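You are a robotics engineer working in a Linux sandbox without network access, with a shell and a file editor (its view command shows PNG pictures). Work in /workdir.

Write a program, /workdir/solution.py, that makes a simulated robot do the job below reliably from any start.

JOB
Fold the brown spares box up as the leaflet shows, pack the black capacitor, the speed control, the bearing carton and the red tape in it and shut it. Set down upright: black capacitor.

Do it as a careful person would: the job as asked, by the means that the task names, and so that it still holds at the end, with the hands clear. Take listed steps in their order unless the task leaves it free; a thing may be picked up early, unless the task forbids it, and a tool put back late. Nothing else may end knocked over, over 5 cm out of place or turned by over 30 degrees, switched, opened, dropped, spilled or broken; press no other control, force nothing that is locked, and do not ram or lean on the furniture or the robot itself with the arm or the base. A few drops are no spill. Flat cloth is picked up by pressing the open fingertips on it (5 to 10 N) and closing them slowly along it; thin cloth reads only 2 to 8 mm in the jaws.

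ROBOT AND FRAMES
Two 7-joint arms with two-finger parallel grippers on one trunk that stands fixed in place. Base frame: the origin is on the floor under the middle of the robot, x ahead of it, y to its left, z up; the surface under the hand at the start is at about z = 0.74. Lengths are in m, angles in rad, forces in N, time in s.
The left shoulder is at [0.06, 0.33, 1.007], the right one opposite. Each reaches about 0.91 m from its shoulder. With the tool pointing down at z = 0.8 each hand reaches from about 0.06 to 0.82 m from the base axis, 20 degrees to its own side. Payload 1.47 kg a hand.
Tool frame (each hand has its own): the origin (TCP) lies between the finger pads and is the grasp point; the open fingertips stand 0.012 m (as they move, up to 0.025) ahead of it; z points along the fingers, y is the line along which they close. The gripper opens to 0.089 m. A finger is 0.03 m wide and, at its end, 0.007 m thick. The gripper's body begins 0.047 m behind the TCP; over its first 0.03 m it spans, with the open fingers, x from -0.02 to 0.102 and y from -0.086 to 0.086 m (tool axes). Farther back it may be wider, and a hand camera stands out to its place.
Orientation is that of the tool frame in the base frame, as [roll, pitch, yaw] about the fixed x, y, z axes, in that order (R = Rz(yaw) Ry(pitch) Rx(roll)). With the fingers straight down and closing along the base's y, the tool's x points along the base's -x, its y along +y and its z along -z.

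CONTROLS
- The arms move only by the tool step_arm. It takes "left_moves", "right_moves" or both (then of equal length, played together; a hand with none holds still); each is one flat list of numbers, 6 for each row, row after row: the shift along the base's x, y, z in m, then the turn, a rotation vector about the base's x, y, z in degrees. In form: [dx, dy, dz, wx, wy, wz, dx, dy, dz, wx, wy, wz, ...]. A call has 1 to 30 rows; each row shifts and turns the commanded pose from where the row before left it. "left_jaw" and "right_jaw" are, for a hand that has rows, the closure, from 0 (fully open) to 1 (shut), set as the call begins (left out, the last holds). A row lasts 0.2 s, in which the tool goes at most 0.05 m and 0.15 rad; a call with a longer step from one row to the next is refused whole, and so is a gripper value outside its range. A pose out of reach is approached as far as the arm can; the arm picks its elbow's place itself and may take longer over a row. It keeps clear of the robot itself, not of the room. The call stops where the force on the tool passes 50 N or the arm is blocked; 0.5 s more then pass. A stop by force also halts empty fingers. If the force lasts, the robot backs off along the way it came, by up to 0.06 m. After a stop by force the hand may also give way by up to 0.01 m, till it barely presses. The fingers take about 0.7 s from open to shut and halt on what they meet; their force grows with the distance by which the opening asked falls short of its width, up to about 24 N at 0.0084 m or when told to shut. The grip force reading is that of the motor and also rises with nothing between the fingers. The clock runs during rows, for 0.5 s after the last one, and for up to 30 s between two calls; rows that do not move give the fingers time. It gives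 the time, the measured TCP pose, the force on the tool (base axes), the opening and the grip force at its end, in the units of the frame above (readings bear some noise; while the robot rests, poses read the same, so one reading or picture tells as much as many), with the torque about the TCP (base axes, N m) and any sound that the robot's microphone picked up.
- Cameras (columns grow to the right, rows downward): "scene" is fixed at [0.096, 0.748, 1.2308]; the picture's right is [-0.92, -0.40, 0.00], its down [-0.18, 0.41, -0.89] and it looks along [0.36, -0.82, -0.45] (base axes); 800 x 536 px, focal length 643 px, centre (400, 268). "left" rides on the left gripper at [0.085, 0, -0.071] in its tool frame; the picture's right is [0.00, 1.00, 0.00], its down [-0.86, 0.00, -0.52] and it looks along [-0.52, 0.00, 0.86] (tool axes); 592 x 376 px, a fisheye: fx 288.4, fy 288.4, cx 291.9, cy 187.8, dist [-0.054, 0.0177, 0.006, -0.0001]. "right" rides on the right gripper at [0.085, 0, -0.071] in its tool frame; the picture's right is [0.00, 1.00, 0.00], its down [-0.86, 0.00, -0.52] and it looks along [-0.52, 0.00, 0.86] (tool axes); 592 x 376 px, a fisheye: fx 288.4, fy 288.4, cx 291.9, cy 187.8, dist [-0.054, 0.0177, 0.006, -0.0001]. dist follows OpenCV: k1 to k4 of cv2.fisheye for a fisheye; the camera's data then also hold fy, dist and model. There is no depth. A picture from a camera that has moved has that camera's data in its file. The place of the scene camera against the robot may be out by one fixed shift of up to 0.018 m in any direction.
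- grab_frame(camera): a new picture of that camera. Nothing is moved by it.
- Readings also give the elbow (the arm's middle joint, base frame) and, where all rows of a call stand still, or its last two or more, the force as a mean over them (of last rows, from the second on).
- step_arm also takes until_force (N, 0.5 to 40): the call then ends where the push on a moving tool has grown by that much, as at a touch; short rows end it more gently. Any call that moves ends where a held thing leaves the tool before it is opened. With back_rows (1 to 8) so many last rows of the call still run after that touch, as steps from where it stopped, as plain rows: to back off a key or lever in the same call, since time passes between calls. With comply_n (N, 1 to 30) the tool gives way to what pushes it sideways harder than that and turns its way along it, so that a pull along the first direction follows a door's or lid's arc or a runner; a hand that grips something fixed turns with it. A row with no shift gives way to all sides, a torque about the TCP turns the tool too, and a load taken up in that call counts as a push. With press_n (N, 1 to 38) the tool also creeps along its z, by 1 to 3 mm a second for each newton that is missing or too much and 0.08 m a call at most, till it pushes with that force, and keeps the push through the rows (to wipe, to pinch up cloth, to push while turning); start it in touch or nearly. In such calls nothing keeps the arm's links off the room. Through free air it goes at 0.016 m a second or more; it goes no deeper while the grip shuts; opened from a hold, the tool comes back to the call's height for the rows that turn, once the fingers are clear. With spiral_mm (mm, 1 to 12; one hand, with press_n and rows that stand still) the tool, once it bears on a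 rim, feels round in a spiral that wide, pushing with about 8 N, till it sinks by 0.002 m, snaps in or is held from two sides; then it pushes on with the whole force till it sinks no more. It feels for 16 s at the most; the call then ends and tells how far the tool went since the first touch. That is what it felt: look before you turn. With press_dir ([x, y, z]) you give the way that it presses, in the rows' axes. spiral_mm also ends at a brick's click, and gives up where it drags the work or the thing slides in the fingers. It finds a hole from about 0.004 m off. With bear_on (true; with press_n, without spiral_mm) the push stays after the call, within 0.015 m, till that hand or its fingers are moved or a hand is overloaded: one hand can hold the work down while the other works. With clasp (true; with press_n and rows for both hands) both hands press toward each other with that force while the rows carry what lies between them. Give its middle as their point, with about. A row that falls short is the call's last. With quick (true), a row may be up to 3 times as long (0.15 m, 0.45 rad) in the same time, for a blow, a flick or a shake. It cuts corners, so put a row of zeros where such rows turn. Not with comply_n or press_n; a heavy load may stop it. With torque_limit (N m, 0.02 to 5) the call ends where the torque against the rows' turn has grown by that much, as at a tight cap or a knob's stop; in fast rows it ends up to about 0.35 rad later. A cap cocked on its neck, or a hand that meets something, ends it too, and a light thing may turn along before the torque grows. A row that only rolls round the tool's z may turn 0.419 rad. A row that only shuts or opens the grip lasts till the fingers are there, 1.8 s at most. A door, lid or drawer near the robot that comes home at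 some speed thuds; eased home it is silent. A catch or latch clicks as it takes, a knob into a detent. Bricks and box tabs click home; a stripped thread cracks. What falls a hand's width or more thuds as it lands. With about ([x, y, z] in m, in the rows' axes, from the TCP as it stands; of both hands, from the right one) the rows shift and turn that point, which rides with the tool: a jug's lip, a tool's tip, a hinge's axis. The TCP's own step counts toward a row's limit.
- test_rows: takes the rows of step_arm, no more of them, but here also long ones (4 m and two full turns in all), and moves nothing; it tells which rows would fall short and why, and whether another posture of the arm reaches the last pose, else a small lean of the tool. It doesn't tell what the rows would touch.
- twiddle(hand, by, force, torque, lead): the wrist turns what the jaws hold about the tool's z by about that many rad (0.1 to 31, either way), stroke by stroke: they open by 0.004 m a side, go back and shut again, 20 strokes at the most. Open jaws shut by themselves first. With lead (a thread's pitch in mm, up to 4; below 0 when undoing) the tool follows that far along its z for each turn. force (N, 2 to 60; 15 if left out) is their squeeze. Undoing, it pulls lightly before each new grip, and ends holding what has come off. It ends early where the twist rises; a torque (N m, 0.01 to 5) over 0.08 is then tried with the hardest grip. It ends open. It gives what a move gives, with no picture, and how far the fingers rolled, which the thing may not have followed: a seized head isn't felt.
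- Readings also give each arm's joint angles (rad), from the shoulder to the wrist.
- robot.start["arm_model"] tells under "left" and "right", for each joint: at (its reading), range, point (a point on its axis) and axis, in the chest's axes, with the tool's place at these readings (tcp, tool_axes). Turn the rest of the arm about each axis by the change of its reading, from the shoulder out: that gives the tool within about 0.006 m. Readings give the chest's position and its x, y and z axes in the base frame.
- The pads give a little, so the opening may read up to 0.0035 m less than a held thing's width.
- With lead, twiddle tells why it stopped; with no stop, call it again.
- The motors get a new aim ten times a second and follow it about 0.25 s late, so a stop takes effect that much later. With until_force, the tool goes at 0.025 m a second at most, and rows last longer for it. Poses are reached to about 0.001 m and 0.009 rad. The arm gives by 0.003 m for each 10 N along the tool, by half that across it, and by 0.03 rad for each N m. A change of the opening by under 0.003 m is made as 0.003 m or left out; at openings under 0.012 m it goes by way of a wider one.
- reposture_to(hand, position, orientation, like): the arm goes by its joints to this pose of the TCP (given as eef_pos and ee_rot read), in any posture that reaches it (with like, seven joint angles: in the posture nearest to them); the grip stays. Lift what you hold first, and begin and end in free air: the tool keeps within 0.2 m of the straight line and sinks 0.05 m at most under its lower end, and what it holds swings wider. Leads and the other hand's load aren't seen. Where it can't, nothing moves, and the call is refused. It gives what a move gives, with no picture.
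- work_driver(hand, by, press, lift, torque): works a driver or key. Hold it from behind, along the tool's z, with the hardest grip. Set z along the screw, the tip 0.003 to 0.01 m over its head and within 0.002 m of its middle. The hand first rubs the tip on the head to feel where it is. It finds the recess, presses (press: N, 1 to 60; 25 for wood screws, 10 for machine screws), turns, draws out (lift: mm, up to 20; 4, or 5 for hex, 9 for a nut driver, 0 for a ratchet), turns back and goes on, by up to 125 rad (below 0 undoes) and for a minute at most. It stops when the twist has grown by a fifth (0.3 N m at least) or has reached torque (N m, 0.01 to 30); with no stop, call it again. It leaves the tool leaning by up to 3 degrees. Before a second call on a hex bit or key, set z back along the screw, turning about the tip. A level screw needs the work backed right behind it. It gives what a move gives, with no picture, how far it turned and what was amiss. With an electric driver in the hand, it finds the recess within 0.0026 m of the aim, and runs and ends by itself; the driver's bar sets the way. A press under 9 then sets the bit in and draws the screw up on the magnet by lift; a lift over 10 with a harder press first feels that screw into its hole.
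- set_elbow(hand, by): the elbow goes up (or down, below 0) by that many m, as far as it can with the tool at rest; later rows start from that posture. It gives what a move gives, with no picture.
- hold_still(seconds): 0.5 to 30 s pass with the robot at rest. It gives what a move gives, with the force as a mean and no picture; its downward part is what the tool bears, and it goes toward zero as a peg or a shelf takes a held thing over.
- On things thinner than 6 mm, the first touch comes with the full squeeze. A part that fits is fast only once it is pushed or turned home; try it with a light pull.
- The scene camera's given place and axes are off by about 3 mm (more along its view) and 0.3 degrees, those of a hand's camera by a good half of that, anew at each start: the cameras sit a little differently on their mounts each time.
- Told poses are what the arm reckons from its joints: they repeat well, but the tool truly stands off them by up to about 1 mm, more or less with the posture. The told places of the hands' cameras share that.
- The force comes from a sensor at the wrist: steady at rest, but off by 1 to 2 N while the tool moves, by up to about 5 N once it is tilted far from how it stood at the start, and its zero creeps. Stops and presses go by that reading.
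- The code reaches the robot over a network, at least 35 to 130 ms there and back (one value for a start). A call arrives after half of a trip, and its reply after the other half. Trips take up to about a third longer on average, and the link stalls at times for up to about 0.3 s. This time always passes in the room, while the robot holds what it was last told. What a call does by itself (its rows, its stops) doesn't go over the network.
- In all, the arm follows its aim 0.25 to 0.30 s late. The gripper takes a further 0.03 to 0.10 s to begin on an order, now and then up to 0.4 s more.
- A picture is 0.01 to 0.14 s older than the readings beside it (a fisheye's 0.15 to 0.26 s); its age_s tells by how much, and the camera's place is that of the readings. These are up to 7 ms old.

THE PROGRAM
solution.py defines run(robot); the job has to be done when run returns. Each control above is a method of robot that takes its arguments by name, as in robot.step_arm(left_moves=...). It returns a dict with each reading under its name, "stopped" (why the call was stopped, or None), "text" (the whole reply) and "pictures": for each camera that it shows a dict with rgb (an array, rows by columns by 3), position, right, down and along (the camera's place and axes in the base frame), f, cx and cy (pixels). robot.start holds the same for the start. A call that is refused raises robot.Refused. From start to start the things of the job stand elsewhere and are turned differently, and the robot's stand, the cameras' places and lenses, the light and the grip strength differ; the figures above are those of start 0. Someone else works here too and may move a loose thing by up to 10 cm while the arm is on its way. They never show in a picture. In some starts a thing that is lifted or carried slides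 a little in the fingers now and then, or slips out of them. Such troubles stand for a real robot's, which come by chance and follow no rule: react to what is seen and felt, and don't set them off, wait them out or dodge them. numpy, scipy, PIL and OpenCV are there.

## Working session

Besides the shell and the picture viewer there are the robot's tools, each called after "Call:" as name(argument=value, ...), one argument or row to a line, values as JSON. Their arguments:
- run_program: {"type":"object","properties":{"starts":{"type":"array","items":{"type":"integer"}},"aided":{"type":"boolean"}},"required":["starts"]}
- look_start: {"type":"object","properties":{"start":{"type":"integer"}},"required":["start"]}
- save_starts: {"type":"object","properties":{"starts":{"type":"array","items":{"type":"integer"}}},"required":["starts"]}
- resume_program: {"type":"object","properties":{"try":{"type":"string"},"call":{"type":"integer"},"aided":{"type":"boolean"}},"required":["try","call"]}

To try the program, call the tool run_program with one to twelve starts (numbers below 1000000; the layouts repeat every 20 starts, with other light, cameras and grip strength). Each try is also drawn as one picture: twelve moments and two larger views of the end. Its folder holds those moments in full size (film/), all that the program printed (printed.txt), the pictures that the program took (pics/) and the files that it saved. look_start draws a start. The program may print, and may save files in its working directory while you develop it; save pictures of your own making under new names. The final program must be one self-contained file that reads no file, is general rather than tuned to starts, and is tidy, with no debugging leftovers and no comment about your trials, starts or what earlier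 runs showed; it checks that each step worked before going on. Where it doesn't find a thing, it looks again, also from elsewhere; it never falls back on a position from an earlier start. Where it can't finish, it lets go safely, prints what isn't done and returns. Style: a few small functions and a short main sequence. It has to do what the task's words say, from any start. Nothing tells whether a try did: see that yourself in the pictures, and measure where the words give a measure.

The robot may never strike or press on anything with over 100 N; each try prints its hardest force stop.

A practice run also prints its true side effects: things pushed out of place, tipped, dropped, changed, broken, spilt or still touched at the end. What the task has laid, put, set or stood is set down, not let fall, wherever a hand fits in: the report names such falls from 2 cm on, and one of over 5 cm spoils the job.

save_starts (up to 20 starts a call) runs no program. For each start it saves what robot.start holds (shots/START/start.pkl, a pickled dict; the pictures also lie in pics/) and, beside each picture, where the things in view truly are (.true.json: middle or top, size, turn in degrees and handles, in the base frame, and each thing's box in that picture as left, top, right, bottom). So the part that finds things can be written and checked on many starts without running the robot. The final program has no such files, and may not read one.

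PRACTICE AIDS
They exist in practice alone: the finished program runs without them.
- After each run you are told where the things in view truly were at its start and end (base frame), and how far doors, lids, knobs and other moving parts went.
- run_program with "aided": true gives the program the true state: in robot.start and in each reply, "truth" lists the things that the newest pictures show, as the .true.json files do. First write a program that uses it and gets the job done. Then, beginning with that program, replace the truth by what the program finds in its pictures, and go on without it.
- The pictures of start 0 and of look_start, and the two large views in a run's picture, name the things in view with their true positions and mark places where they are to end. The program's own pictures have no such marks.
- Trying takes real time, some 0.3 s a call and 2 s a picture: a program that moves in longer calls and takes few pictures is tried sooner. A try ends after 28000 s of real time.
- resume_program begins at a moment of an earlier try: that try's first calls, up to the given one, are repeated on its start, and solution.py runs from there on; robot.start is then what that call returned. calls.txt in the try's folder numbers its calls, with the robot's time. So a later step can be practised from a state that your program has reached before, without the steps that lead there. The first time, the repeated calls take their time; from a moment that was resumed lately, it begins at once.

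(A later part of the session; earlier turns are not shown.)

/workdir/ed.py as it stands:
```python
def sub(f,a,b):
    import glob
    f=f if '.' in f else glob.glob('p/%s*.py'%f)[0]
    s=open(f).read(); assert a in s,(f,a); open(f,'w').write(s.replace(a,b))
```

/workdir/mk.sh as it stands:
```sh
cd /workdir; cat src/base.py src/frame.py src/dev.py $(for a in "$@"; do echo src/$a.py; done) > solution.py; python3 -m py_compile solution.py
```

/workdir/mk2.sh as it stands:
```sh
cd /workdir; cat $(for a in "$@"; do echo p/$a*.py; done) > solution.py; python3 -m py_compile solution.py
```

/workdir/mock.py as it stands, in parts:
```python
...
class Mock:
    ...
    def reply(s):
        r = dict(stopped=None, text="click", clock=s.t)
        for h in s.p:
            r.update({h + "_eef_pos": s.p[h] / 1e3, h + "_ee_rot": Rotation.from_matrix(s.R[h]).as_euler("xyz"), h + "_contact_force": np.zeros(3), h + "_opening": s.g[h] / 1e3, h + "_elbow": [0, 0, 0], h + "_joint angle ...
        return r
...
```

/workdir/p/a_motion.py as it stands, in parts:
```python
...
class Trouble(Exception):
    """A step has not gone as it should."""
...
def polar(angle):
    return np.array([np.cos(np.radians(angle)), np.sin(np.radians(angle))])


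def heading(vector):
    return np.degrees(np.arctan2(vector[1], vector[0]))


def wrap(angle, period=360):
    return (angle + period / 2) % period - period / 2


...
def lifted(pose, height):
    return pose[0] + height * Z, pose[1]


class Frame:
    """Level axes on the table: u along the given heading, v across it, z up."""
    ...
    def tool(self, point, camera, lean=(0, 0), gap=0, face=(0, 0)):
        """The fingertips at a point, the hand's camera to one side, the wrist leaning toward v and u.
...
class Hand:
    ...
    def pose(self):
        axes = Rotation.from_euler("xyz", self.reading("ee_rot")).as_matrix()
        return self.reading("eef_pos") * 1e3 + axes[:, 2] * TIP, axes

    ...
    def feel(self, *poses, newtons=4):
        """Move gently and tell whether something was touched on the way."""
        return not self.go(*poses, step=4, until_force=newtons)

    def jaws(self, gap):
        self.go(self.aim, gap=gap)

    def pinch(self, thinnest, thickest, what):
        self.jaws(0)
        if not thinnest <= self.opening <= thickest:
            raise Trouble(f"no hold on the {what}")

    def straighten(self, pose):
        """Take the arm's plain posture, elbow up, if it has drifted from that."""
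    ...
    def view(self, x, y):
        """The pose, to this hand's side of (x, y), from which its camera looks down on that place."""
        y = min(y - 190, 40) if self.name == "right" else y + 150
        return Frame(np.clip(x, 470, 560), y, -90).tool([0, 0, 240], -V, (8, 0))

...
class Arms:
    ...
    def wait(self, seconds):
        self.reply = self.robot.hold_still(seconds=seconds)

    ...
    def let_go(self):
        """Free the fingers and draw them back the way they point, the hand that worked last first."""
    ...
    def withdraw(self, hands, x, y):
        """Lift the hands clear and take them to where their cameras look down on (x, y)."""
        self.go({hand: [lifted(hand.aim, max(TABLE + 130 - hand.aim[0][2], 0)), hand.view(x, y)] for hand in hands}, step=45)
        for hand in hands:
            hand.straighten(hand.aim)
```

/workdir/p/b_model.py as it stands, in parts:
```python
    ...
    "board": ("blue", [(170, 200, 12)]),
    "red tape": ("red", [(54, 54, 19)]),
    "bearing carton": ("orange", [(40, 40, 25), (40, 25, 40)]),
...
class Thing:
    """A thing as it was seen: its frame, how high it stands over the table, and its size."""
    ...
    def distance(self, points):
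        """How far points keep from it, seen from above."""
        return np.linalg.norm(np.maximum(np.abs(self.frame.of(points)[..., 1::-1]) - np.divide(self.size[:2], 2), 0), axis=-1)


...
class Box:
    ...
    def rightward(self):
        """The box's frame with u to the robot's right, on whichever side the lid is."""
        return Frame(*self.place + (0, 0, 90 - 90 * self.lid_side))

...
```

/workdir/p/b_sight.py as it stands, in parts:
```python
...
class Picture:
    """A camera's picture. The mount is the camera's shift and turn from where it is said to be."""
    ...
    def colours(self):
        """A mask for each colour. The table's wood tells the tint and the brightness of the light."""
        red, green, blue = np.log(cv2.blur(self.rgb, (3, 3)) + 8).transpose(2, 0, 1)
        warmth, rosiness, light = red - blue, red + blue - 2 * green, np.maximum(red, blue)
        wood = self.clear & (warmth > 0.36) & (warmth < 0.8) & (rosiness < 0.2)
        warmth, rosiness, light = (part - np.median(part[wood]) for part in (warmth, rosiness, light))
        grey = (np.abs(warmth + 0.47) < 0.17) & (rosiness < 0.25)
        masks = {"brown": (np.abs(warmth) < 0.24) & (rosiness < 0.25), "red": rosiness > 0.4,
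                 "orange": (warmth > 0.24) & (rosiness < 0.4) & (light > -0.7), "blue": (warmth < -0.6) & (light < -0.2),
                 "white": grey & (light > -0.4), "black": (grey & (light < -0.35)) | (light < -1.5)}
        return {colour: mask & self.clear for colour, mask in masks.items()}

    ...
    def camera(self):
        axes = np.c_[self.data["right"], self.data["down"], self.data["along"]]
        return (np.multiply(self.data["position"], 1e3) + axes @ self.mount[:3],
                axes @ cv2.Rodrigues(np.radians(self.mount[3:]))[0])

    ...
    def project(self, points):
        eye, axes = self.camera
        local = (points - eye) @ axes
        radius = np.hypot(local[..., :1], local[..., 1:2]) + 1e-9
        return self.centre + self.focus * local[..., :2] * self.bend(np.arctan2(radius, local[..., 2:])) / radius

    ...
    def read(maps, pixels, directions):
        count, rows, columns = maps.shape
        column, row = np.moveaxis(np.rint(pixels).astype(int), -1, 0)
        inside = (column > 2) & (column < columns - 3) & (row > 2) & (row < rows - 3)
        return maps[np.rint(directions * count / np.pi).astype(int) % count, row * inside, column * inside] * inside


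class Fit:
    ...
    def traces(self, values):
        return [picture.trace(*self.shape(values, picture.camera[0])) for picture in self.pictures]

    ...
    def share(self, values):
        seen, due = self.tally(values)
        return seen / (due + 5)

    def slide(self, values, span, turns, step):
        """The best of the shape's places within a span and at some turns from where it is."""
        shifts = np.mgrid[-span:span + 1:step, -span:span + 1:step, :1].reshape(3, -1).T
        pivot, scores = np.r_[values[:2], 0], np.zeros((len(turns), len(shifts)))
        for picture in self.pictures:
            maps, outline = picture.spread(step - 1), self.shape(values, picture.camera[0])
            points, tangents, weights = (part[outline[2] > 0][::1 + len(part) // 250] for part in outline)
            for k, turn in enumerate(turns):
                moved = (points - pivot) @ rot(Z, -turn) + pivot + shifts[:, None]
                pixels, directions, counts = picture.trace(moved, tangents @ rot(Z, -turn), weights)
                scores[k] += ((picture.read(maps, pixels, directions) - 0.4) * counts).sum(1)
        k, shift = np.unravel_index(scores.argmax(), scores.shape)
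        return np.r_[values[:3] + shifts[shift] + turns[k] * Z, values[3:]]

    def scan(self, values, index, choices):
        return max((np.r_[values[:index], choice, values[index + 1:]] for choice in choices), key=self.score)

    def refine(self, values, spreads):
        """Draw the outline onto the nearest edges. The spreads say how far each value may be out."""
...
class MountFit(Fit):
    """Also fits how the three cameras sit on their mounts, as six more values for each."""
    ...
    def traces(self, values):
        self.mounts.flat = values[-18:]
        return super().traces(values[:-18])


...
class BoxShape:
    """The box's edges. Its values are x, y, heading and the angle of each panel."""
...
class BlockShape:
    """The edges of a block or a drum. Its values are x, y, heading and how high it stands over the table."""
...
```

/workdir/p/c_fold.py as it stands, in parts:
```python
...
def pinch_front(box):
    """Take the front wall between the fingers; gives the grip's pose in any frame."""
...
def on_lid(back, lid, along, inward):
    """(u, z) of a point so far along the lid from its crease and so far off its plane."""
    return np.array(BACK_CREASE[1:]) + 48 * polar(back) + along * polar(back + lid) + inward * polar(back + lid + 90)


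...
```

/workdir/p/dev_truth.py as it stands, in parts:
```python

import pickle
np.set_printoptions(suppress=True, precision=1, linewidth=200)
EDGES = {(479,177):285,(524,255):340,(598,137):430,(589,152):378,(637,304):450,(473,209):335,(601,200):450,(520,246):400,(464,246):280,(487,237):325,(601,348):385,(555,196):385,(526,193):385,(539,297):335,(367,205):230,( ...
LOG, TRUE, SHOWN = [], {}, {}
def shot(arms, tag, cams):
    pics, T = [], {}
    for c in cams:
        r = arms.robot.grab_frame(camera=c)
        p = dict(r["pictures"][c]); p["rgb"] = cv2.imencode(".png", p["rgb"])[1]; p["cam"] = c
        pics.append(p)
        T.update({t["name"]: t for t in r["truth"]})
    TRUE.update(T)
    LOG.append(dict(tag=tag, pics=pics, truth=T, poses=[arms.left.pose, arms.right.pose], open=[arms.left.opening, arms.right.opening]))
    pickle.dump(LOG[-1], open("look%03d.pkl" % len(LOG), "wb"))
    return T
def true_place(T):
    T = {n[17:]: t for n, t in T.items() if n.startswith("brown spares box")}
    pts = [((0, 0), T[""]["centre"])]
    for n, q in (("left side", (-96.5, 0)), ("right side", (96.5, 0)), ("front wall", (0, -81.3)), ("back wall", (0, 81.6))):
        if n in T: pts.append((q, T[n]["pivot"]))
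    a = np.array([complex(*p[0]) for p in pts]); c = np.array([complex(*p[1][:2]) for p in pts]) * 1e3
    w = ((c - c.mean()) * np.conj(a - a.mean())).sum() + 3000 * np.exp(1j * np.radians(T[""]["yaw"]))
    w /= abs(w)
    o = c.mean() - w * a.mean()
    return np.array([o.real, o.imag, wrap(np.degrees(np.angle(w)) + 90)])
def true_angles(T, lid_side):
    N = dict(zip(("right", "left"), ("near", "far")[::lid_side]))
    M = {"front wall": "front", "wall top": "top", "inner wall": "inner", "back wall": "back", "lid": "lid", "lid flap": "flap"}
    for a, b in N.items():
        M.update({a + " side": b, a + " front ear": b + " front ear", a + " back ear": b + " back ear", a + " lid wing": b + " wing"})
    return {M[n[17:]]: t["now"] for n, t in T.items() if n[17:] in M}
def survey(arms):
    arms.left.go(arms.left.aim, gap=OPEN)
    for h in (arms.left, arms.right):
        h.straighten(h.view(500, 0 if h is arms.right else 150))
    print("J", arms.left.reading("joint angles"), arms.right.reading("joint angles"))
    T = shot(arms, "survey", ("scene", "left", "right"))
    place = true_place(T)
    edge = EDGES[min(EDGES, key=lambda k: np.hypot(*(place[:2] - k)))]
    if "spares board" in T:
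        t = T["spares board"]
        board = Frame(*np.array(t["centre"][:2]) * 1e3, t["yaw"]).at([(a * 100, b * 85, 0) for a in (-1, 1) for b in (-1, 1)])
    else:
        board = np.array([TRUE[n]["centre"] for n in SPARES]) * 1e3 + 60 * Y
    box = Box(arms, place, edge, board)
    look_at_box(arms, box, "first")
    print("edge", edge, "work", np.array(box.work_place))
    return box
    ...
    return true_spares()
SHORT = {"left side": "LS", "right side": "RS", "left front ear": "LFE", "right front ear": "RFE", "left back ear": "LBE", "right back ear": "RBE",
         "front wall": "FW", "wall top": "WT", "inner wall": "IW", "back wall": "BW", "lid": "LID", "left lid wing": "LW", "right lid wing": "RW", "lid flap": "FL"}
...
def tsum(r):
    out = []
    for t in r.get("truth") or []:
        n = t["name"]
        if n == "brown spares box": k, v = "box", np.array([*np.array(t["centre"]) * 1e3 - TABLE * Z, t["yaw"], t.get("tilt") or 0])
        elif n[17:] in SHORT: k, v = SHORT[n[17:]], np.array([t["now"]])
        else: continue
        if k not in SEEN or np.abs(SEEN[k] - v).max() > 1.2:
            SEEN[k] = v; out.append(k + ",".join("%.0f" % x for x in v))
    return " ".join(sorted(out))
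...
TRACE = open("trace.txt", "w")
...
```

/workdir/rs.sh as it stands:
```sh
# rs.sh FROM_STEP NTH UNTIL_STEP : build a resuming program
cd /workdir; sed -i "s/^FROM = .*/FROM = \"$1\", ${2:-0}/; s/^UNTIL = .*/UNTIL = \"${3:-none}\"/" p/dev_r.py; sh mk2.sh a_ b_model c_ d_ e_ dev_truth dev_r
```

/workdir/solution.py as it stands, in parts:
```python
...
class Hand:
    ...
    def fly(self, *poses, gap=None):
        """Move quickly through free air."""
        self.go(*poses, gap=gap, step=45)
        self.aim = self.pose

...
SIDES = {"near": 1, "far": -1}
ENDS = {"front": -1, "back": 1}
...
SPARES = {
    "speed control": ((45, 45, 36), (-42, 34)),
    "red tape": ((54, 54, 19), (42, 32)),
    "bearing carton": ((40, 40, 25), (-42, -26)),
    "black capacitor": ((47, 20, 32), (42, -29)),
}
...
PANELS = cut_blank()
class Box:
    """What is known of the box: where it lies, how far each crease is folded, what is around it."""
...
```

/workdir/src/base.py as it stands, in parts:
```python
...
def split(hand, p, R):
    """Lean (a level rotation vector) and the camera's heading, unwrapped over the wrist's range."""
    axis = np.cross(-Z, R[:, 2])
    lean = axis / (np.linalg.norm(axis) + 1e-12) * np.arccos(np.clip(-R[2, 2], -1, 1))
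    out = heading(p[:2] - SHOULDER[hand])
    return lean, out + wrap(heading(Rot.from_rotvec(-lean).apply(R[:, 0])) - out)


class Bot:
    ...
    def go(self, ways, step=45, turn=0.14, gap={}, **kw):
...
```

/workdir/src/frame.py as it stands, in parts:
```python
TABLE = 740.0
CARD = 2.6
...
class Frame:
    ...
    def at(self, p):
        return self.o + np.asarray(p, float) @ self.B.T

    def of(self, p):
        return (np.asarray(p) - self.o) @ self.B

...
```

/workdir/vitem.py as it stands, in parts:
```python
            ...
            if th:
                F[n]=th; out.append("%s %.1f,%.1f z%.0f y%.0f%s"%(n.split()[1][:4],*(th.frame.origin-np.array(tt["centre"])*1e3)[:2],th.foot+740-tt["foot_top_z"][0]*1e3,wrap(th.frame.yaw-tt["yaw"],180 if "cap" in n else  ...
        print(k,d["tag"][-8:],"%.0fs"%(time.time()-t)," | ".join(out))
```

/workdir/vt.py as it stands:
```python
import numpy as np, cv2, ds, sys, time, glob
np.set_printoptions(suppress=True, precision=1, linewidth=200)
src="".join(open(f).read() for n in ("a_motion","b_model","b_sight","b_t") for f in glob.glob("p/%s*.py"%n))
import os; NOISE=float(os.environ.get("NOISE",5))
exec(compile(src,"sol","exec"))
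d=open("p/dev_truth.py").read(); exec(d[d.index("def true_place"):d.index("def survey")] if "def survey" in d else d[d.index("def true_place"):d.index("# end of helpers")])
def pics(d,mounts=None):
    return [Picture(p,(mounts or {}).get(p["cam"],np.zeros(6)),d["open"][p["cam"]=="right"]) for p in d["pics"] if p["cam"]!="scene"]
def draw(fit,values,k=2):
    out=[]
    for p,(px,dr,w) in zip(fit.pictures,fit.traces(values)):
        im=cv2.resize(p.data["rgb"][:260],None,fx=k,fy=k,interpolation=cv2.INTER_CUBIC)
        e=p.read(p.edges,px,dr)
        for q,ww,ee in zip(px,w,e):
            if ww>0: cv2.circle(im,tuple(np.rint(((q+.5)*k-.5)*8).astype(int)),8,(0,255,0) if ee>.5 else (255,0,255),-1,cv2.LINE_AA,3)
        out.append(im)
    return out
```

View /workdir/v/a.png

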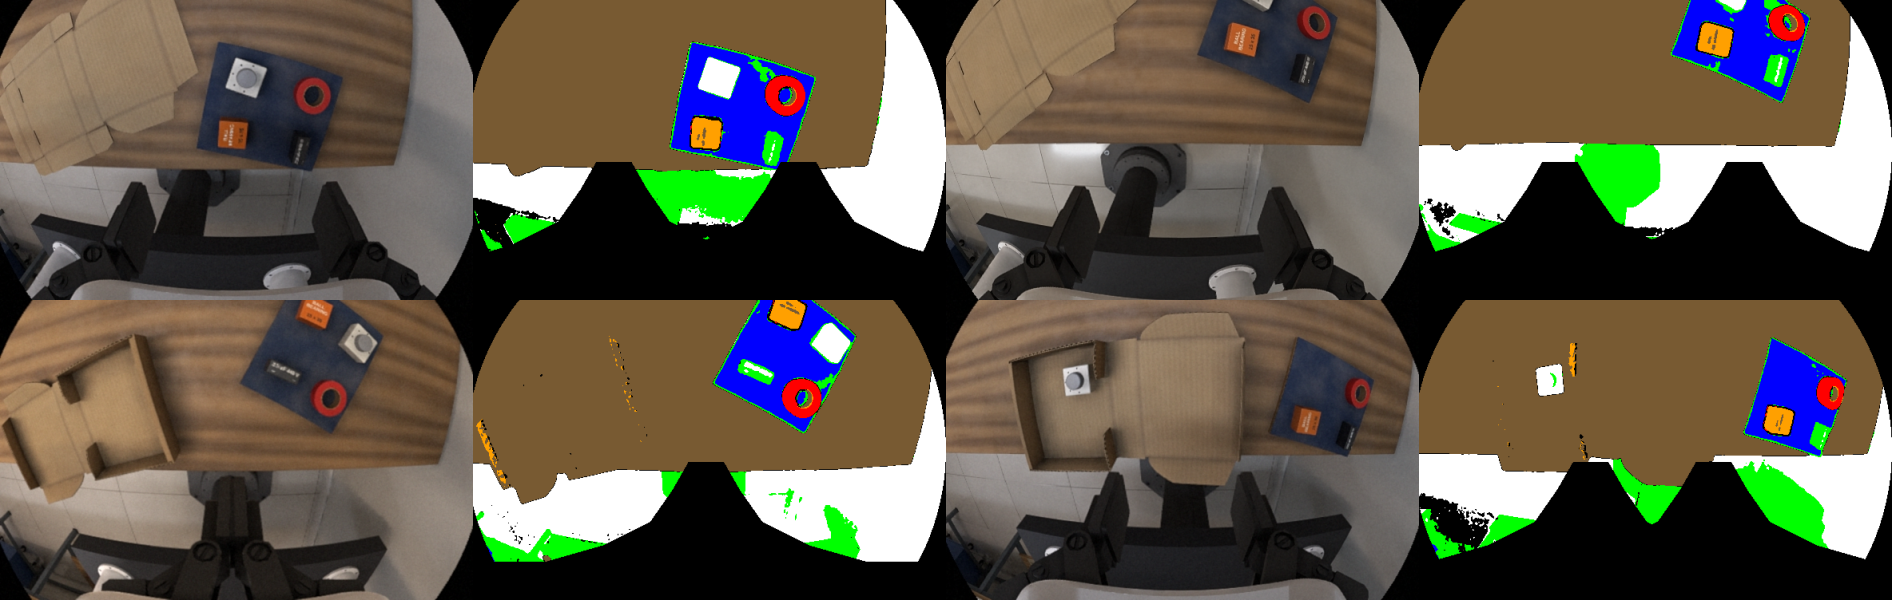

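```bash
cd /workdir && cp p/b_track.py /tmp/b_track_old.py && cat > p/b_track.py <<'EOF'


# ---------------------------------------------------------------- finding things

def snap(arms, *cameras):
    arms.wait(0.5)
    gaps = {"left": arms.left.opening, "right": arms.right.opening, "scene": 0}
    return [Picture(arms.robot.grab_frame(camera=name)["pictures"][name], arms.mounts[list(gaps).index(name)], gaps[name])
            for name in cameras]


def look(arms, x, y, roll=0):
    """Pictures of a place from both hands, and from the scene camera if the hands are not rolled."""
    arms.withdraw([arms.left, arms.right], x, y, roll)
    return snap(arms, "left", "right", *["scene"] * (roll == 0))


def colour_share(pictures, points, colour):
    """In what share of the pictures that show them the points have this colour."""
    votes, views = np.sum([[picture.read(mask[None], picture.project(points), 0) for mask in (picture.colours[colour], picture.clear)]
                           for picture in pictures], axis=0)
    return votes / np.maximum(views, 1)


def find_edge(pictures):
    """The x at which the table begins."""
    grid = np.mgrid[190:520, -400:500:5, TABLE:TABLE + 1].T[0]
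    rise = np.correlate(colour_share(pictures, grid, "brown").mean(0), np.repeat([-1 / 12, 1 / 12], 12))
    if rise.max() < 0.15:
        raise Trouble("the table's edge is not to be seen")
    return grid[0, rise.argmax() + 12, 0]


def find_thing(pictures, box, name, others=(), sizes=None):
    """The thing whose outline fits best round a patch of its colour, or None."""
    colour, sizes = LOOKS[name][0], sizes or LOOKS[name][1]
    grid = np.mgrid[box.edge - 80:860:4, -580:540:4, :1].T[0]
    feet, radius = box.ground(grid) * (name != "board"), sum(sizes[0][:2]) // 4
    grid[..., 2] = TABLE + feet + 0.5 * sizes[0][2]
    near, around = (cv2.GaussianBlur(colour_share(pictures, grid, colour), None, radius * share) for share in (0.17, 0.45))
    patches, found = near - 1.3 * around, []
    for other in others:
        patches[other.distance(grid) < 3] = 0
    for _ in range(3):
        peak = np.unravel_index(patches.argmax(), patches.shape)
        for size in sizes if patches[peak] > 0.1 else ():
            fit = Fit(BlockShape(size, drum=name == "red tape"), pictures)
            values = fit.slide(np.r_[grid[peak][:2], 0, feet[peak]], radius // 2, range(-90, 90, 2 + 100 // radius), 2 + radius // 40)
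            values = fit.refine(values, np.array([3, 3, 4, 4]))
            if fit.share(values) > 0.5:
                found.append((fit.share(values) + 0.6 * patches[peak] + 0.06 * (size == sizes[0]), Thing(values, size)))
        patches[np.linalg.norm(grid - grid[peak], axis=2) < 2 * radius] = 0
    return max(found, key=lambda candidate: candidate[0], default=(0, None))[1]


def find_spares(pictures, box):
    """The spares that the pictures show, by name. The gaudy ones are sought first, as glare can pass for white."""
    things = {}
    for name in LOOKS:
        if name in SPARES and (thing := find_thing(pictures, box, name, things.values())):
            things[name] = thing
    return things


def look_for_spare(arms, box, name):
    """Go over the table with the right hand till two pictures in a row show the spare; gives all spares seen."""
    things, pictures = find_spares(box.pictures, box), []
    for offset in ((0, 110), (0, 0), (90, 60), (90, 170), (-90, 170), (-90, 60)):
        x, y = things.get(name, box.board).frame.origin[:2] + offset
        if y > 120:
            y = min(y - 2 * offset[1], 130 - offset[1])
        arms.right.fly(Frame(0.4 * x + 320, max(y, -360), -90).tool([0, 0, 190], -V, ((x - 430) / 10, 0)), gap=0)
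        pictures = pictures[-1:] + snap(arms, "right")
        if len(pictures) == 2 and name in (seen := find_spares(pictures, box)):
            return things | seen
    raise Trouble(f"the {name} is not to be found")


def fit_box(fit, place, angles, loose=(), wide=False):
    """The box's values near a guess. The loose creases may stand at any angle."""
    spreads = np.r_[4, 4, 2, [8 if name in loose else (name != "floor") * (2 + 2 * (angles[name] > 5)) for name in PANELS]]
    values = np.r_[place, list(angles.values())]
    if wide:
        values = fit.slide(values, 200, range(-48, 49, 3), 8)
    values = fit.refine(fit.slide(values, 36, range(-12, 13, 2), 4), spreads)
    for name in loose:
        values = fit.scan(values, 3 + list(PANELS).index(name), range(0, 131, 2))
    return fit.refine(values, spreads)


def look_at_box(arms, box, expect):
    """Measure the box anew, from more sides if need be, and tell whether its creases stand as expected."""
    guesses = [box.angles | {name: np.mean(span) for name, span in expect.items()}] + [box.angles] * bool(expect)
    box.pictures, seen = [], True
    for roll in (0, 60, -60):
        box.pictures += look(arms, *box.place[:2], roll)
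        fit = Fit(BoxShape(), box.pictures)
        values = max((fit_box(fit, box.place, angles, expect, wide=not seen) for angles in guesses), key=fit.score)
        if seen := fit.share(values) > 0.62:
            box.place = values[:3]
            box.angles = box.angles | {name: angle for name, angle in zip(PANELS, values[3:]) if name in expect}
            if (good := all(low <= box.angles[name] <= high for name, (low, high) in expect.items())) or roll:
                return good
    raise Trouble("the box is not to be found")


def calibrate(arms, box):
    """Find how the cameras sit on their mounts, from views of the flat blank with the hands rolled both ways."""
    left, right, scene = look(arms, *box.place[:2])
    values = fit_box(Fit(BoxShape(), [left, right]), box.place, box.angles)
    astray = Fit(BoxShape(), [scene]).slide(values, 60, [0], 3) - values
    scene.mount[:3] = -astray[:3] @ scene.camera[1]
    rolled = look(arms, *box.place[:2], 75) + look(arms, *box.place[:2], -75)
    spreads = np.r_[4, 4, 2, np.zeros(len(PANELS)), [1.2, 1.2, 2, 0.15, 0.15, 0.15] * 2, 10, 10, 10, 0.4, 0.4, 0.4]
    fit = MountFit(BoxShape(), [left, right, scene] + rolled, arms.mounts)
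    values = fit.refine(np.r_[values[:3], np.zeros(len(PANELS)), arms.mounts.flat], spreads)
    box.place, arms.mounts.flat = values[:3], values[-18:]


def survey(arms):
    """Find the flat blank, the table's edge and the board."""
    for hand in (arms.left, arms.right):
        hand.straighten(hand.view(500, 110))
    pictures = []
    for x, y in ((500, 110), (560, 250), (470, 250)):
        pictures += look(arms, x, y)[:2]
        fit = Fit(BoxShape(), pictures)
        values = max((fit_box(fit, (500, 230, yaw), dict.fromkeys(PANELS, 0), wide=True) for yaw in (-90, 90)), key=fit.score)
        box = Box(arms, values[:3], find_edge(pictures))
        box.board = find_thing(pictures, box, "board")
        if fit.share(values) > 0.62 and box.board:
            calibrate(arms, box)
            look_at_box(arms, box, {})
            return box
    raise Trouble("the blank or the board is not to be found")
EOF
python3 - <<'EOF'
from ed import sub
sub('a_','''    def view(self, x, y):''','''    def view(self, x, y, roll=0):''')
sub('a_','''Frame(np.clip(x, 470, 560), y, -90).tool(''','''Frame(np.clip(x, 470, 560), y, roll - 90).tool(''')
sub('a_','''    def withdraw(self, hands, x, y):
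        """Lift the hands clear and take them to where their cameras look down on (x, y)."""
        self.go({hand: [lifted(hand.aim, max(TABLE + 130 - hand.aim[0][2], 0)), hand.view(x, y)] for hand in hands}, step=45)
        for hand in hands:
            hand.straighten(hand.aim)
''','''    def withdraw(self, hands, x, y, roll=0):
        """Lift the hands clear, shut them and take them to where their cameras look down on (x, y)."""
        self.go({hand: [lifted(hand.aim, max(TABLE + 130 - hand.aim[0][2], 0))] for hand in hands}, step=45, squeezing=True)
        self.go({hand: [hand.view(x, y, roll)] for hand in hands}, step=45, **{hand.name + "_jaw": 1 for hand in hands})
        for hand in hands * (roll == 0):
            hand.straighten(hand.aim)
''')
sub('a_','''        self.working = self.right
''','''        self.working, self.mounts = self.right, np.zeros((3, 6))
''')
sub('b_model','self.latched, self.packed = False, set()','self.latched, self.set_down, self.pictures = False, set(), []')
sub('b_model','''    def ground(self''','''    @property
    def middle_place(self):
        return max(self.edge + 108, 460), max(self.board.corners[:, 1].max() + 195, 155), 14 - 90 * self.lid_side

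    def is_at(self, place):
        return np.abs(self.place - place).max() < 15

    @property
    def walls(self):
        """What stands up from the open box: the tray's walls, the back ears, the wings and the flap."""
        strips = [(0, -77, 10, 196), (0, 278, 12, 170)]
        strips += [(s * v, *rest) for s in (-1, 1) for v, *rest in ((97, 0, 160, 4), (68, 78, 4, 58), (118, 215, 110, 16))]
        return [Thing([*self.frame.at([v, u, 0])[:2], self.place[2], 0], (length, width, 48)) for v, u, length, width in strips]

    def ground(self''')
sub('b_model','500 - 0.6 * x)','500 - 0.6 * x), -90 * self.lid_side')
sub('c_','''    arms.right.go(grip(Frame(*box.work_place, -90)), step=12)
''','''    box.place = np.array(box.work_place)
    arms.right.go(grip(box.rightward), step=12)
''')
sub('c_','''    x, y = max(box.edge + 108, 460), max(box.board.corners[:, 1].max() + 195, 155)
    grip = pinch_front(box)
    box.front_hand.go(grip(Frame(x, y, 14 - 90 * box.lid_side, box.lid_side < 0)), turn=0.05)
''','''    grip = pinch_front(box)
    box.place = np.array(box.middle_place)
    box.front_hand.go(grip(box.frame), turn=0.05)
''')
EOF
cat > p/d_pack.py <<'EOF'


# ---------------------------------------------------------------- packing

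def choose_grip(hand, name, thing, obstacles):
    """The heading for the hand's camera and the width between the fingers that leave them most room."""
    way = thing.frame.origin[:2] - hand.shoulder
    best, slack = np.interp(np.linalg.norm(way), [620, 720], [35, 0]), np.interp(np.linalg.norm(way), [620, 720], [30, 5])

    def merit(grip):
        frame = Frame(*thing.frame.origin[:2], grip[0])
        fingers = frame.at([(s * (grip[1] / 2 + v), u, 0) for s in (-1, 1) for v in (4, 13, 22) for u in (-25, -5, 15)])
        room = np.min([other.distance(fingers) for other in obstacles], axis=0)
        turn = abs(wrap(grip[0] - heading(way) - best))
        return np.minimum(room, 10).sum() / 3 - turn / slack - 99 * (turn > 92) - grip[1] / 3

    turns = range(0, 360, 15 if name == "red tape" else 90)
    return max([(thing.frame.yaw + turn, thing.size[turn % 180 == 0]) for turn in turns], key=merit)


def pack(arms, box, name):
    hand, (v, u) = arms.right, SPARES[name]
    tilt = np.clip((np.linalg.norm(box.frame.at([v, u, 0])[:2] - hand.shoulder) - 672) / 3.5, 8, 27)
    tips = 3 + 15 * polar(tilt)[1]
    box.set_down.discard(name)
    arms.withdraw([arms.left], 480, box.place[1] + 130)
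    others = look_for_spare(arms, box, name)
    thing = others.pop(name)
    yaw, width = choose_grip(hand, name, thing, [*others.values(), *box.walls])
    grip = lambda thing: Frame(*thing.frame.origin[:2], yaw).tool([0, 3, thing.foot + tips], U, (0, -tilt), width)
    hand.fly(lifted(grip(thing), 110), lifted(grip(thing), 60), gap=width + 22)
    close = find_thing(snap(arms, "right"), box, name, sizes=[thing.size])
    if not close or np.linalg.norm(close.frame.origin - thing.frame.origin) > 7:
        raise Trouble(f"the {name} is no longer where it was")
    hand.go(lifted(grip(thing), 42), step=15)
    hand.feel(grip(thing), newtons=6)
    if hand.pose[0][2] > grip(thing)[0][2] + 8:
        raise Trouble(f"no room for the fingers beside the {name}")
    hand.pinch(width - 4.5, width + 3, name)
    clear = 68 if box.lid_side < 0 else max(on_lid(box.angles["back"], box.angles["lid"], 153, 42)[1] + 18, 68)
    over = lambda z: box.rightward.tool([v, u * box.lid_side - 3, z + tips], -U, (0, tilt), width)
    hand.go(lifted(grip(thing), clear - thing.foot), over(clear), over(CARD + 22), step=28)
    hand.feel(over(CARD - 9), newtons=3)
    hand.jaws(width + 14)
    box.set_down.add(name)
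    hand.fly(over(clear))


def packed(box):
    """The spares that have been set down in the tray and are seen on its floor, the capacitor upright."""
    return {name for name, thing in find_spares([p for p in box.pictures if "dist" in p.data], box).items()
            if name in box.set_down and thing.foot + thing.size[2] < 46 and (np.abs(box.frame.of(thing.frame.origin)) < (85, 65, 1)).all()
            and (name != "black capacitor" or thing.size == LOOKS[name][1][0])}
EOF
cat > p/e_main.py <<'EOF'


# ---------------------------------------------------------------- the job

def at_edge(box):
    return box.overhang > 0.5 * box.wanted_overhang + 7


def perform(arms, box, step, *arguments, expect={}, done=lambda box: True, tries=3):
    """Do a step, look whether the creases now stand within the expected angles, and else try again."""
    for _ in range(tries):
        try:
            step(arms, box, *arguments)
        except Trouble as trouble:
            print(f"{step.__name__}: {trouble}")
            arms.let_go()
        if look_at_box(arms, box, expect) and done(box):
            return
    raise Trouble(f"could not {step.__name__.replace('_', ' ')}")


def fold(arms, box):
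    if not at_edge(box):
        perform(arms, box, push_to_edge, done=at_edge, tries=8)
    perform(arms, box, crease_far_side, expect={"far": (9, 30)})
    perform(arms, box, fold_near_side, expect={"near": (68, 100)})
    perform(arms, box, move_to_work_place, done=lambda box: box.is_at(box.work_place))
    perform(arms, box, fold_far_side, expect={"far": (68, 100)})
    for end in ENDS:
        for side in SIDES:
            perform(arms, box, fold_ear, SIDES[side], ENDS[end], expect={f"{side} {end} ear": (78, 112)})
    perform(arms, box, crease_front, expect={"front": (25, 55)})
    perform(arms, box, roll_front, expect={"front": (80, 100), "top": (60, 110), "inner": (70, 120)}, done=lambda box: box.latched)
    if box.lid_side < 0:
        perform(arms, box, move_to_middle, done=lambda box: box.is_at(box.middle_place))
    perform(arms, box, raise_back, 88, expect={"back": (24, 42)})
    for side in SIDES:
        perform(arms, box, fold_wing, SIDES[side], expect={side + " wing": (18, 58)})
    perform(arms, box, fold_flap, expect={"back": (-10, 20), "flap": (84, 114)})
    perform(arms, box, raise_back, 42, expect={"back": (7, 22)})


def shut(arms, box):
    perform(arms, box, crease_lid, expect={"back": (32, 65), "lid": (10, 42)})
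    if box.lid_side > 0:
        perform(arms, box, move_to_middle, done=lambda box: box.is_at(box.middle_place))
    wings = {side + " wing": (40, 134) for side in SIDES}
    perform(arms, box, tuck_wings, expect={"back": (76, 96), "lid": (50, 80)} | wings, tries=1)
    perform(arms, box, press_lid_shut, expect={"back": (82, 98), "lid": (84, 98)}, tries=1)


def run(robot):
    arms = Arms(robot)
    box = survey(arms)
    fold(arms, box)
    for name in SPARES:
        perform(arms, box, pack, name, done=lambda box: name in packed(box), tries=8)
    shut(arms, box)
EOF
python3 - <<'EOF'
s=open('p/dev_truth.py').read()
open('src/dev_truth_old.py','w').write(s)
helpers=s[s.index("def true_place"):s.index("def survey")]
tail=s[s.index("SHORT = {"):]
new='''
import pickle
np.set_printoptions(suppress=True, precision=1, linewidth=200)
LOG, TRUE = [], {}
'''+helpers+'''# end of helpers
def caller():
    import sys
    f = sys._getframe(1); names = []
    while f and f.f_code.co_name not in ("perform", "run"):
        names.append(f.f_code.co_name); f = f.f_back
    return f.f_locals["step"].__name__ + ("" if "look_at_box" in names else ":" + names[1]) if f.f_code.co_name == "perform" else names[-2]
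def snap(arms, *cameras):
    arms.wait(0.5)
    gaps = {"left": arms.left.opening, "right": arms.right.opening, "scene": 0}
    pics, out, T = [], [], {}
    for c in cameras:
        r = arms.robot.grab_frame(camera=c)
        out.append(Picture(r["pictures"][c], arms.mounts[list(gaps).index(c)], gaps[c]))
        p = dict(r["pictures"][c]); p["rgb"] = cv2.imencode(".png", p["rgb"])[1]; p["cam"] = c
        pics.append(p)
        T.update({t["name"]: t for t in r.get("truth") or []})
    TRUE.update(T); LOG.append(1)
    pickle.dump(dict(tag=caller(), pics=pics, truth=T, open=[arms.left.opening, arms.right.opening], mounts=arms.mounts.copy(), t=arms.reply["clock"], state=STATE and dict(STATE)), open("look%03d.pkl" % len(LOG), "wb"))
    print("%.0f look %d" % (arms.reply["clock"], len(LOG) - 1), file=TRACE)
    return out
STATE = {}
_look_at_box = look_at_box
def look_at_box(arms, box, expect):
    STATE.update(place=box.place, angles=dict(box.angles), expect=expect, edge=box.edge, board=[*box.board.frame.origin[:2], box.board.frame.yaw, 0])
    good = _look_at_box(arms, box, expect)
    STATE.update(place=box.place, angles=dict(box.angles))
    aided = "brown spares box" in TRUE
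    ta = true_angles(TRUE, box.lid_side)
    v = np.r_[box.place, list(box.angles.values())]
    print("%d %s %d,%d,%d" % (arms.reply["clock"], caller()[-7:], *box.place.round()), *["e%.0f,%.0f,%.1f" % tuple(box.place - true_place(TRUE))] if aided else [],
          "s" + "".join("%d" % min(Fit(BoxShape(), [p]).share(v) * 10 + .5, 9) for p in box.pictures),
          *["%s%.0f%s" % ("".join(w[0] for w in k.split()) if " " in k else k[:2], box.angles[k], "/%.0f" % ta[k] if k in ta else "") for k in expect], *["BAD"] * (not good))
    return good
_calibrate = calibrate
def calibrate(arms, box):
    _calibrate(arms, box)
    print("edge", box.edge, "M", *arms.mounts[:, :3])
'''+tail.replace('''        n = t["name"]
''','''        n = t["name"]; TRUE[n] = t
        if n in SPARES:
            k, v = n.split()[1][:4], np.array([*np.array(t["centre"]) * 1e3 - TABLE * Z, t["yaw"], t.get("tilt") or 0])
''').replace('        if n == "brown spares box": k','        elif n == "brown spares box": k')
open('p/dev_truth.py','w').write(new)
EOF
sed -i 's/a_ b_model c_/a_ b_model b_sight b_track c_/' rs.sh; echo 'sh mk2.sh a_ b_model b_sight b_track c_ d_ e_ "$@"' > mk.sh; sh mk.sh dev_truth; sed -i 's/^DEBUG=.*/DEBUG=os.environ.get("D")/' vitem.py;  (python3 vitem.py 052_start12:385 052_start0:285 052_start15:290 > /tmp/a.txt 2>&1 & python3 vitem.py 051_start4:450 052_start6:450 046_start14:230 > /tmp/b.txt 2>&1; wait); cat /tmp/a.txt /tmp/b.txt | grep -E "survey|board|^20|Err"
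```

```text
edge 383.0 385 board (array([ 490.9, -247.7,  740. ]), -13, 0) [0.49, -0.247, 0.746]
0 survey 4s tape 0.9,0.1 z1 y-0 | cart 0.9,-0.4 z2 y0 | cont 1.1,-0.3 z3 y1 | capa -1.3,-2.1 z2 y4
18 board 2s tape 0.7,-0.2 z1 y0 | cart 1.3,-0.5 z-0 y-1 | cont 0.9,-1.0 z-1 y0 | capa 1.1,-1.8 z-1 y1
20 pack 3s tape 0.9,-0.4 z0 y0 | cart 0.7,0.2 z0 y-1 | cont -0.7,-0.3 z-2 y-0 | capa 0.8,-1.5 z-0 y-2
21 board 1s tape 0.9,-0.4 z0 y-0 | cart 1.3,0.4 z0 y-1 | cont 0.1,-0.4 z-2 y-0 | capa 0.7,-1.4 z-0 y-2
24 board 1s tape 1.2,-0.5 z-1 y-0 | cart 2.2,0.5 z1 y-1 | cont 1.1,0.1 z-2 y-0 | capa 0.8,-1.5 z-0 y-3
27 board 2s tape 0.6,-0.5 z-1 y-0 | cart 1.2,-16.4 z-2 y-0 LYING | cont 0.2,0.3 z-2 y-1 | capa 0.9,-1.6 z-0 y-2
edge 286.0 285 board (array([ 476.8, -303.9,  740. ]), -54, 0) [0.478, -0.303, 0.746]
0 survey 4s tape -1.2,0.9 z-1 y-0 | cart 0.7,0.4 z5 y1 | cont -1.7,-0.6 z-3 y0 | capa -1.8,-1.0 z3 y8
edge 287.0 290 board (array([ 438. , -286.1,  740. ]), 18, -2) [0.435, -0.283, 0.746]
0 survey 5s tape 0.9,-2.9 z-2 y0 | cart 3.1,-3.8 z-1 y1 | cont 1.5,-3.9 z-2 y0 | capa 0.3,3.6 z1 y8
edge 433.0 450 board (array([ 633.4, -149.9,  740. ]), 64, 0) None
0 survey 4s tape -2.1,-0.9 z2 y0 | cart -2.4,-0.0 z1 y0 | cont -1.6,-1.8 z-1 y2 | capa 0.3,-1.0 z1 y3
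13 board 1s tape -2.8,-1.1 z2 y0 | cart -3.1,-0.2 z2 y0 | cont -2.4,-0.9 z-0 y1 | capa -3.3,-0.5 z-2 y3
16 board 2s tape -2.6,-1.1 z1 y0 | cart -2.7,-0.1 z1 y0 | cont -2.4,-0.5 z0 y1 | capa -2.9,-0.3 z-2 y2
19 board 2s tape -2.7,0.0 z0 y-0 | cart -2.7,0.0 z1 y0 | cont -2.3,-0.5 z0 y-0 | capa -179.3,130.8 z-12 y-70
20 g carton 2s tape -4.0,-1.5 z-1 y0 | cart -2.4,-1.3 z2 y0 | cont -251.5,105.6 z-11 y33 | capa -5.2,-1.5 z-2 y-2
22 board 2s tape -2.8,-0.0 z0 y0 | cart -68.1,389.6 z-4 y-6 | cont -2.3,-0.6 z0 y1 | capa -1.5,0.8 z-1 y2
edge 433.0 450 board (array([ 624.8, -339.1,  740. ]), -18, 1) [0.626, -0.336, 0.746]
0 survey 4s tape -1.2,-4.5 z1 y0 | cart -0.9,-3.1 z0 y-1 | capa -1.4,-4.7 z-0 y1
edge 238.0 230 board (array([ 480.2, -291.3,  740. ]), 16, -3) [0.479, -0.288, 0.746]
0 survey 4s tape 1.3,-2.7 z-1 y0 | cart 1.3,-1.6 z1 y-1 | cont 1.7,-2.5 z-1 y-0
```

```bash
cd /workdir && python3 - <<'EOF'
from ed import sub
sub('b_track','''    near, around = (cv2.GaussianBlur(colour_share(pictures, grid, colour), None, radius * share) for share in (0.17, 0.45))
''','''    coloured = colour_share(pictures, grid, colour) * ((grid[..., 0] > box.edge) | (feet > 0) | (name == "board"))
    near, around = (cv2.GaussianBlur(coloured, None, radius * share) for share in (0.17, 0.45))
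''')
sub('b_track','''            if fit.share(values) > 0.5:
''','''            if fit.share(values) > 0.55:
''')
sub('vt.py','exec(compile(src','''
if os.environ.get("D"): src=src.replace("            if fit.share(values) > 0.55","            print('   ',name,size,values,'%.2f %.2f'%(fit.share(values),patches[peak]))\\n            if fit.share(values) > 0.55")
exec(compile(src''')
EOF
sed -i 's/^import os; NOISE.*/import os/' vt.py; D=19 python3 vitem.py 051_start4:433 046_start14:238 | grep -E "capa|board"; sh mk.sh dev_truth
```

```text
    board (170, 200, 12) [ 633.5 -149.8   63.9   -0.4] 0.85 0.32
edge 433.0 433 board (array([ 633.5, -149.8,  740. ]), 64, 0) None
    black capacitor (47, 20, 32) [605.2 -88.   71.   13. ] 0.72 0.35
    black capacitor (47, 32, 20) [605.7 -90.6 -91.2  12.9] 0.48 0.35
    black capacitor (32, 20, 47) [605.2 -88.5  68.4  11. ] 0.68 0.35
    black capacitor (47, 20, 32) [ 604.1 -197.3  -42.4   11.5] 0.39 0.31
    black capacitor (47, 32, 20) [ 607.5 -198.4  -26.2   11.8] 0.42 0.31
    black capacitor (32, 20, 47) [ 592.9 -204.    61.9   12. ] 0.26 0.31
    black capacitor (47, 20, 32) [428.7 122.   -1.6   0.6] 0.48 0.14
    black capacitor (47, 32, 20) [430.7 127.1  86.1   1.2] 0.44 0.14
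    black capacitor (32, 20, 47) [433.9 137.5  -2.4  -0.7] 0.47 0.14
0 survey 4s tape -2.1,-0.8 z2 y0 | cart -2.3,-0.2 z1 y0 | cont -1.6,-1.8 z-1 y2 | capa 0.2,-1.0 z1 y3
    black capacitor (47, 20, 32) [603.5 -85.9  70.2  10.5] 0.58 0.25
    black capacitor (47, 32, 20) [610.6 -88.   69.7  13. ] 0.36 0.25
    black capacitor (32, 20, 47) [604.3 -87.   69.9  12.4] 0.61 0.25
    black capacitor (47, 20, 32) [ 605.2 -207.6    5.9   11.6] 0.27 0.22
    black capacitor (47, 32, 20) [ 605.7 -200.1  -25.9   12.1] 0.28 0.22
    black capacitor (32, 20, 47) [ 597.1 -207.7  -26.1   11.7] 0.19 0.22
    black capacitor (47, 20, 32) [ 595.2 -106.8   70.1   11.9] 0.44 0.13
    black capacitor (47, 32, 20) [579.4 -99.4 -26.3  12.8] 0.27 0.13
    black capacitor (32, 20, 47) [ 594.1 -101.   -91.4   12.5] 0.27 0.13
19 board 1s tape -2.7,0.0 z0 y-0 | cart -2.5,-0.1 z1 y0 | cont -2.3,-0.5 z0 y1 | capa -1.5,1.1 z-1 y2
    board (170, 200, 12) [ 480.2 -291.3   16.    -3.1] 0.90 0.28
edge 238.0 238 board (array([ 480.2, -291.3,  740. ]), 16, -3) [0.479, -0.288, 0.746]
    black capacitor (47, 20, 32) [246.1 -64.1  62.2   0. ] 0.29 0.29
    black capacitor (47, 32, 20) [242.9 -63.9  86.5   5. ] 0.45 0.29
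    black capacitor (32, 20, 47) [241.8 -63.8  86.    0. ] 0.26 0.29
    black capacitor (47, 20, 32) [ 506.1 -225.5   20.9   10.9] 0.80 0.27
    black capacitor (47, 32, 20) [ 504.8 -233.2   20.6   11.9] 0.59 0.27
    black capacitor (32, 20, 47) [ 512.2 -223.3   21.3    9.5] 0.73 0.27
    black capacitor (47, 20, 32) [ 250.  -103.9  -89.8   -0.5] 0.40 0.26
    black capacitor (47, 32, 20) [243.6 -95.5  86.2   3.2] 0.38 0.26
    black capacitor (32, 20, 47) [ 237.7 -108.4   78.1    1.4] 0.28 0.26
0 survey 4s tape 1.3,-2.7 z-1 y0 | cart 1.3,-1.6 z1 y-1 | cont 1.7,-2.5 z-1 y-0 | capa 2.1,-1.5 z-1 y-0
```

```bash
cd /workdir && python3 - <<'EOF'
from ed import sub
sub('b_sight','''    def slide(self''','''    def overlap(self, values, colour):
        """How well, from 0 to 1, the shape's silhouette agrees with the patch of this colour that lies there."""
        both, either = 0, 100
        for picture, (pixels, _, weights) in zip(self.pictures, self.traces(values)):
            if weights.any():
                inside = cv2.fillConvexPoly(np.zeros(picture.clear.shape, np.uint8), cv2.convexHull(np.int32(pixels + 0.5)), 1)
                patch = picture.colours[colour] & cv2.dilate(inside, np.ones((17, 17)))
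                both, either = both + (patch & inside).sum(), either + (patch | inside & picture.clear).sum()
        return both / either

    def slide(self''')
sub('b_sight','''(np.abs(warmth + 0.47) < 0.17)''','''(np.abs(warmth + 0.43) < 0.14)''')
sub('b_sight','''(warmth < -0.6)''','''(warmth < -0.55)''')
sub('b_sight','''"black": (grey & (light < -0.35)) | (light < -1.5)''','''"black": (grey & (light < 0)) | (light < -1.5)''')
sub('b_track','''            if fit.share(values) > 0.55:
                found.append((fit.share(values) + 0.6 * patches[peak] + 0.06 * (size == sizes[0]), Thing(values, size)))
''','''            found.append((fit.share(values) + fit.overlap(values, colour) + 0.06 * (size == sizes[0]), Thing(values, size)))
''')
sub('b_track','patches, found = near - 1.3 * around, []','patches, found = near - 1.3 * around, [(1.1, None)]')
sub('b_track',', default=(0, None))[1]',')[1]')
s=open('vt.py').read().split('\n')
s=[l if not l.startswith('if os.environ.get("D")') else '''if os.environ.get("D"): src=src.replace("            found.append((fit.share","            print('   ',name,size,values,'%.2f %.2f'%(fit.share(values),fit.overlap(values,colour)))\\n            found.append((fit.share")
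src=src.replace("    return max(found, key=lambda candidate: candidate[0])[1]","    MERIT[:]=sorted([f[0] for f in found[1:]]+[0,0])[::-1][:2]\\n    return max(found, key=lambda candidate: candidate[0])[1]"); MERIT=[]''' for l in s]
open('vt.py','w').write('\n'.join(s))
sub('vitem.py','''"%s %.1f,%.1f z%.0f y%.0f%s"%(n.split()[1][:4],''','''"%s %.1f/%.1f %.0f,%.0f z%.0f y%.0f%s"%(n.split()[1][:4],*MERIT,''')
EOF
export OMP_NUM_THREADS=1 OPENBLAS_NUM_THREADS=1;(python3 vitem.py 052_start12:385 052_start0:285 052_start15:290 > /tmp/a.txt 2>&1 & python3 vitem.py 051_start4:433 052_start6:433 046_start14:238 > /tmp/b.txt 2>&1; wait); cat /tmp/a.txt /tmp/b.txt | grep -v edge | sed 's/-0\b/0/g; s/ z-*[0-3]\b//g; s/ y-*[0-3]\b//g'
```

```text
0 survey 4s tape 1.5/0.0 1,0 | cart 1.7/1.2 1,0 | cont 1.8/0.8 1,0 | capa 1.4/1.2 -1,-2 y4
18 board 2s tape 1.5/0.0 1,0 | cart 1.7/1.3 1,0 | cont 1.8/0.8 1,-1 | capa 1.1/0.9 8,-1 LYING
19  control 1s cart 1.7/1.2 1,1 | cont 1.9/1.2 0,0
20 pack 3s tape 1.5/0.6 1,0 | cart 1.7/1.5 1,0 | cont 1.6/0.7 -1,0 | capa 1.4/1.2 1,-2
21 board 1s tape 1.5/0.6 1,0 | cart 1.6/1.5 1,0 | cont 1.5/0.7 0,0 | capa 1.4/1.2 1,-1
22 red tape 1s tape 1.5/0.0 1,1 | cart 1.7/1.1 1,0
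23 pack 3s tape 1.5/0.0 0,-1 | cart 1.7/1.5 1,0 | cont 1.6/0.7 0,0 | capa 1.4/1.2 0,-1
24 board 1s tape 1.4/0.0 1,0 | cart 1.6/1.5 2,0 | cont 1.5/0.7 1,0 | capa 1.4/1.2 1,-2
25 g carton 1s cart 1.8/1.1 0,2 | cont 1.3/1.1 210,-330 z-4 y-14
26 pack 2s tape 1.5/0.0 0,-1 | cart 1.3/1.1 0,-7 z5 | cont 1.6/0.7 -1,0 | capa 1.4/1.2 0,-2
27 board 1s tape 1.5/0.0 1,0 | cont 1.5/0.7 0,0 | capa 1.4/1.2 1,-2
28 apacitor 1s capa 1.4/1.2 0,-1
29 pack 2s tape 1.5/0.0 -1,-1 | cart 1.3/1.1 0,-7 z4 | cont 1.6/0.7 -1,-1 | capa 1.3/0.9 -1,-1
0 survey 4s tape 1.5/0.0 -1,1 | cart 1.7/1.4 1,0 z5 | cont 1.8/1.1 -2,-1 | capa 1.5/1.3 -2,-1 y8
0 survey 4s tape 1.6/0.9 1,-3 | cart 1.7/1.3 3,-4 | cont 1.6/1.4 2,-4 | capa 1.2/1.2 0,4 y8
0 survey 4s tape 1.6/0.6 -2,-1 | cart 1.7/1.2 -2,0 | cont 1.7/0.7 -2,-2 | capa 1.4/1.3 0,-1
13 board 1s tape 1.5/0.0 -3,-1 | cart 1.7/1.1 -3,0 | cont 1.8/1.0 -2,-1 | capa 1.2/1.0 -3,-1
14  control 1s tape 1.4/0.0 -3,-2 | cont 1.9/0.8 -2,-2 | capa 1.5/1.2 -5,-1
15 pack 3s tape 1.6/0.6 -2,-1 | cart 1.6/1.3 -2,0 | cont 1.8/0.7 -2,0 | capa 1.4/1.2 -1,0
16 board 1s tape 1.5/0.0 -3,-1 | cart 1.6/1.2 -3,0 | cont 1.8/0.6 -2,-1 | capa 1.3/1.2 -2,1
17 red tape 1s tape 1.5/0.0 -2,-1 | cart 1.7/1.1 -3,-1 | cont 1.9/0.9 -2,-2 | capa 1.1/1.0 -8,0
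18 pack 3s tape 1.5/0.0 -1,0 | cart 1.7/1.2 -2,0 | cont 1.8/0.7 -2,0 | capa 1.4/1.2 0,1
19 board 1s tape 1.4/0.0 -3,0 | cart 1.6/1.1 -3,0 | cont 1.8/0.6 -2,0 | capa 1.2/1.2 -1,1
20 g carton 1s tape 1.6/0.5 -4,-2 | cart 1.8/1.3 -2,-1 | capa 1.2/1.0 -11,1 y-4
21 pack 3s tape 1.5/0.0 -1,0 | cart 1.2/0.9 2,-14 z-5 | cont 1.8/0.7 -2,0 | capa 1.4/1.2 0,0
22 board 1s tape 1.4/0.0 -3,0 | cont 1.8/0.9 -2,-1 | capa 1.3/1.2 -2,1
23 apacitor 1s tape 1.5/0.0 -2,-2 | capa 1.5/1.1 -2,-3
24 pack 3s tape 1.5/0.0 -1,0 | cart 1.5/1.0 -1,0 | cont 1.8/0.7 -2,0 | capa 1.3/1.1 -2,0
0 survey 3s tape 1.5/0.0 -1,-4 | cart 1.7/1.4 -1,-3 | capa 1.5/1.2 -1,-5
0 survey 3s tape 1.6/0.9 1,-3 | cart 1.7/1.2 1,-2 | cont 1.7/1.1 2,-3 | capa 1.6/1.3 2,-1
```

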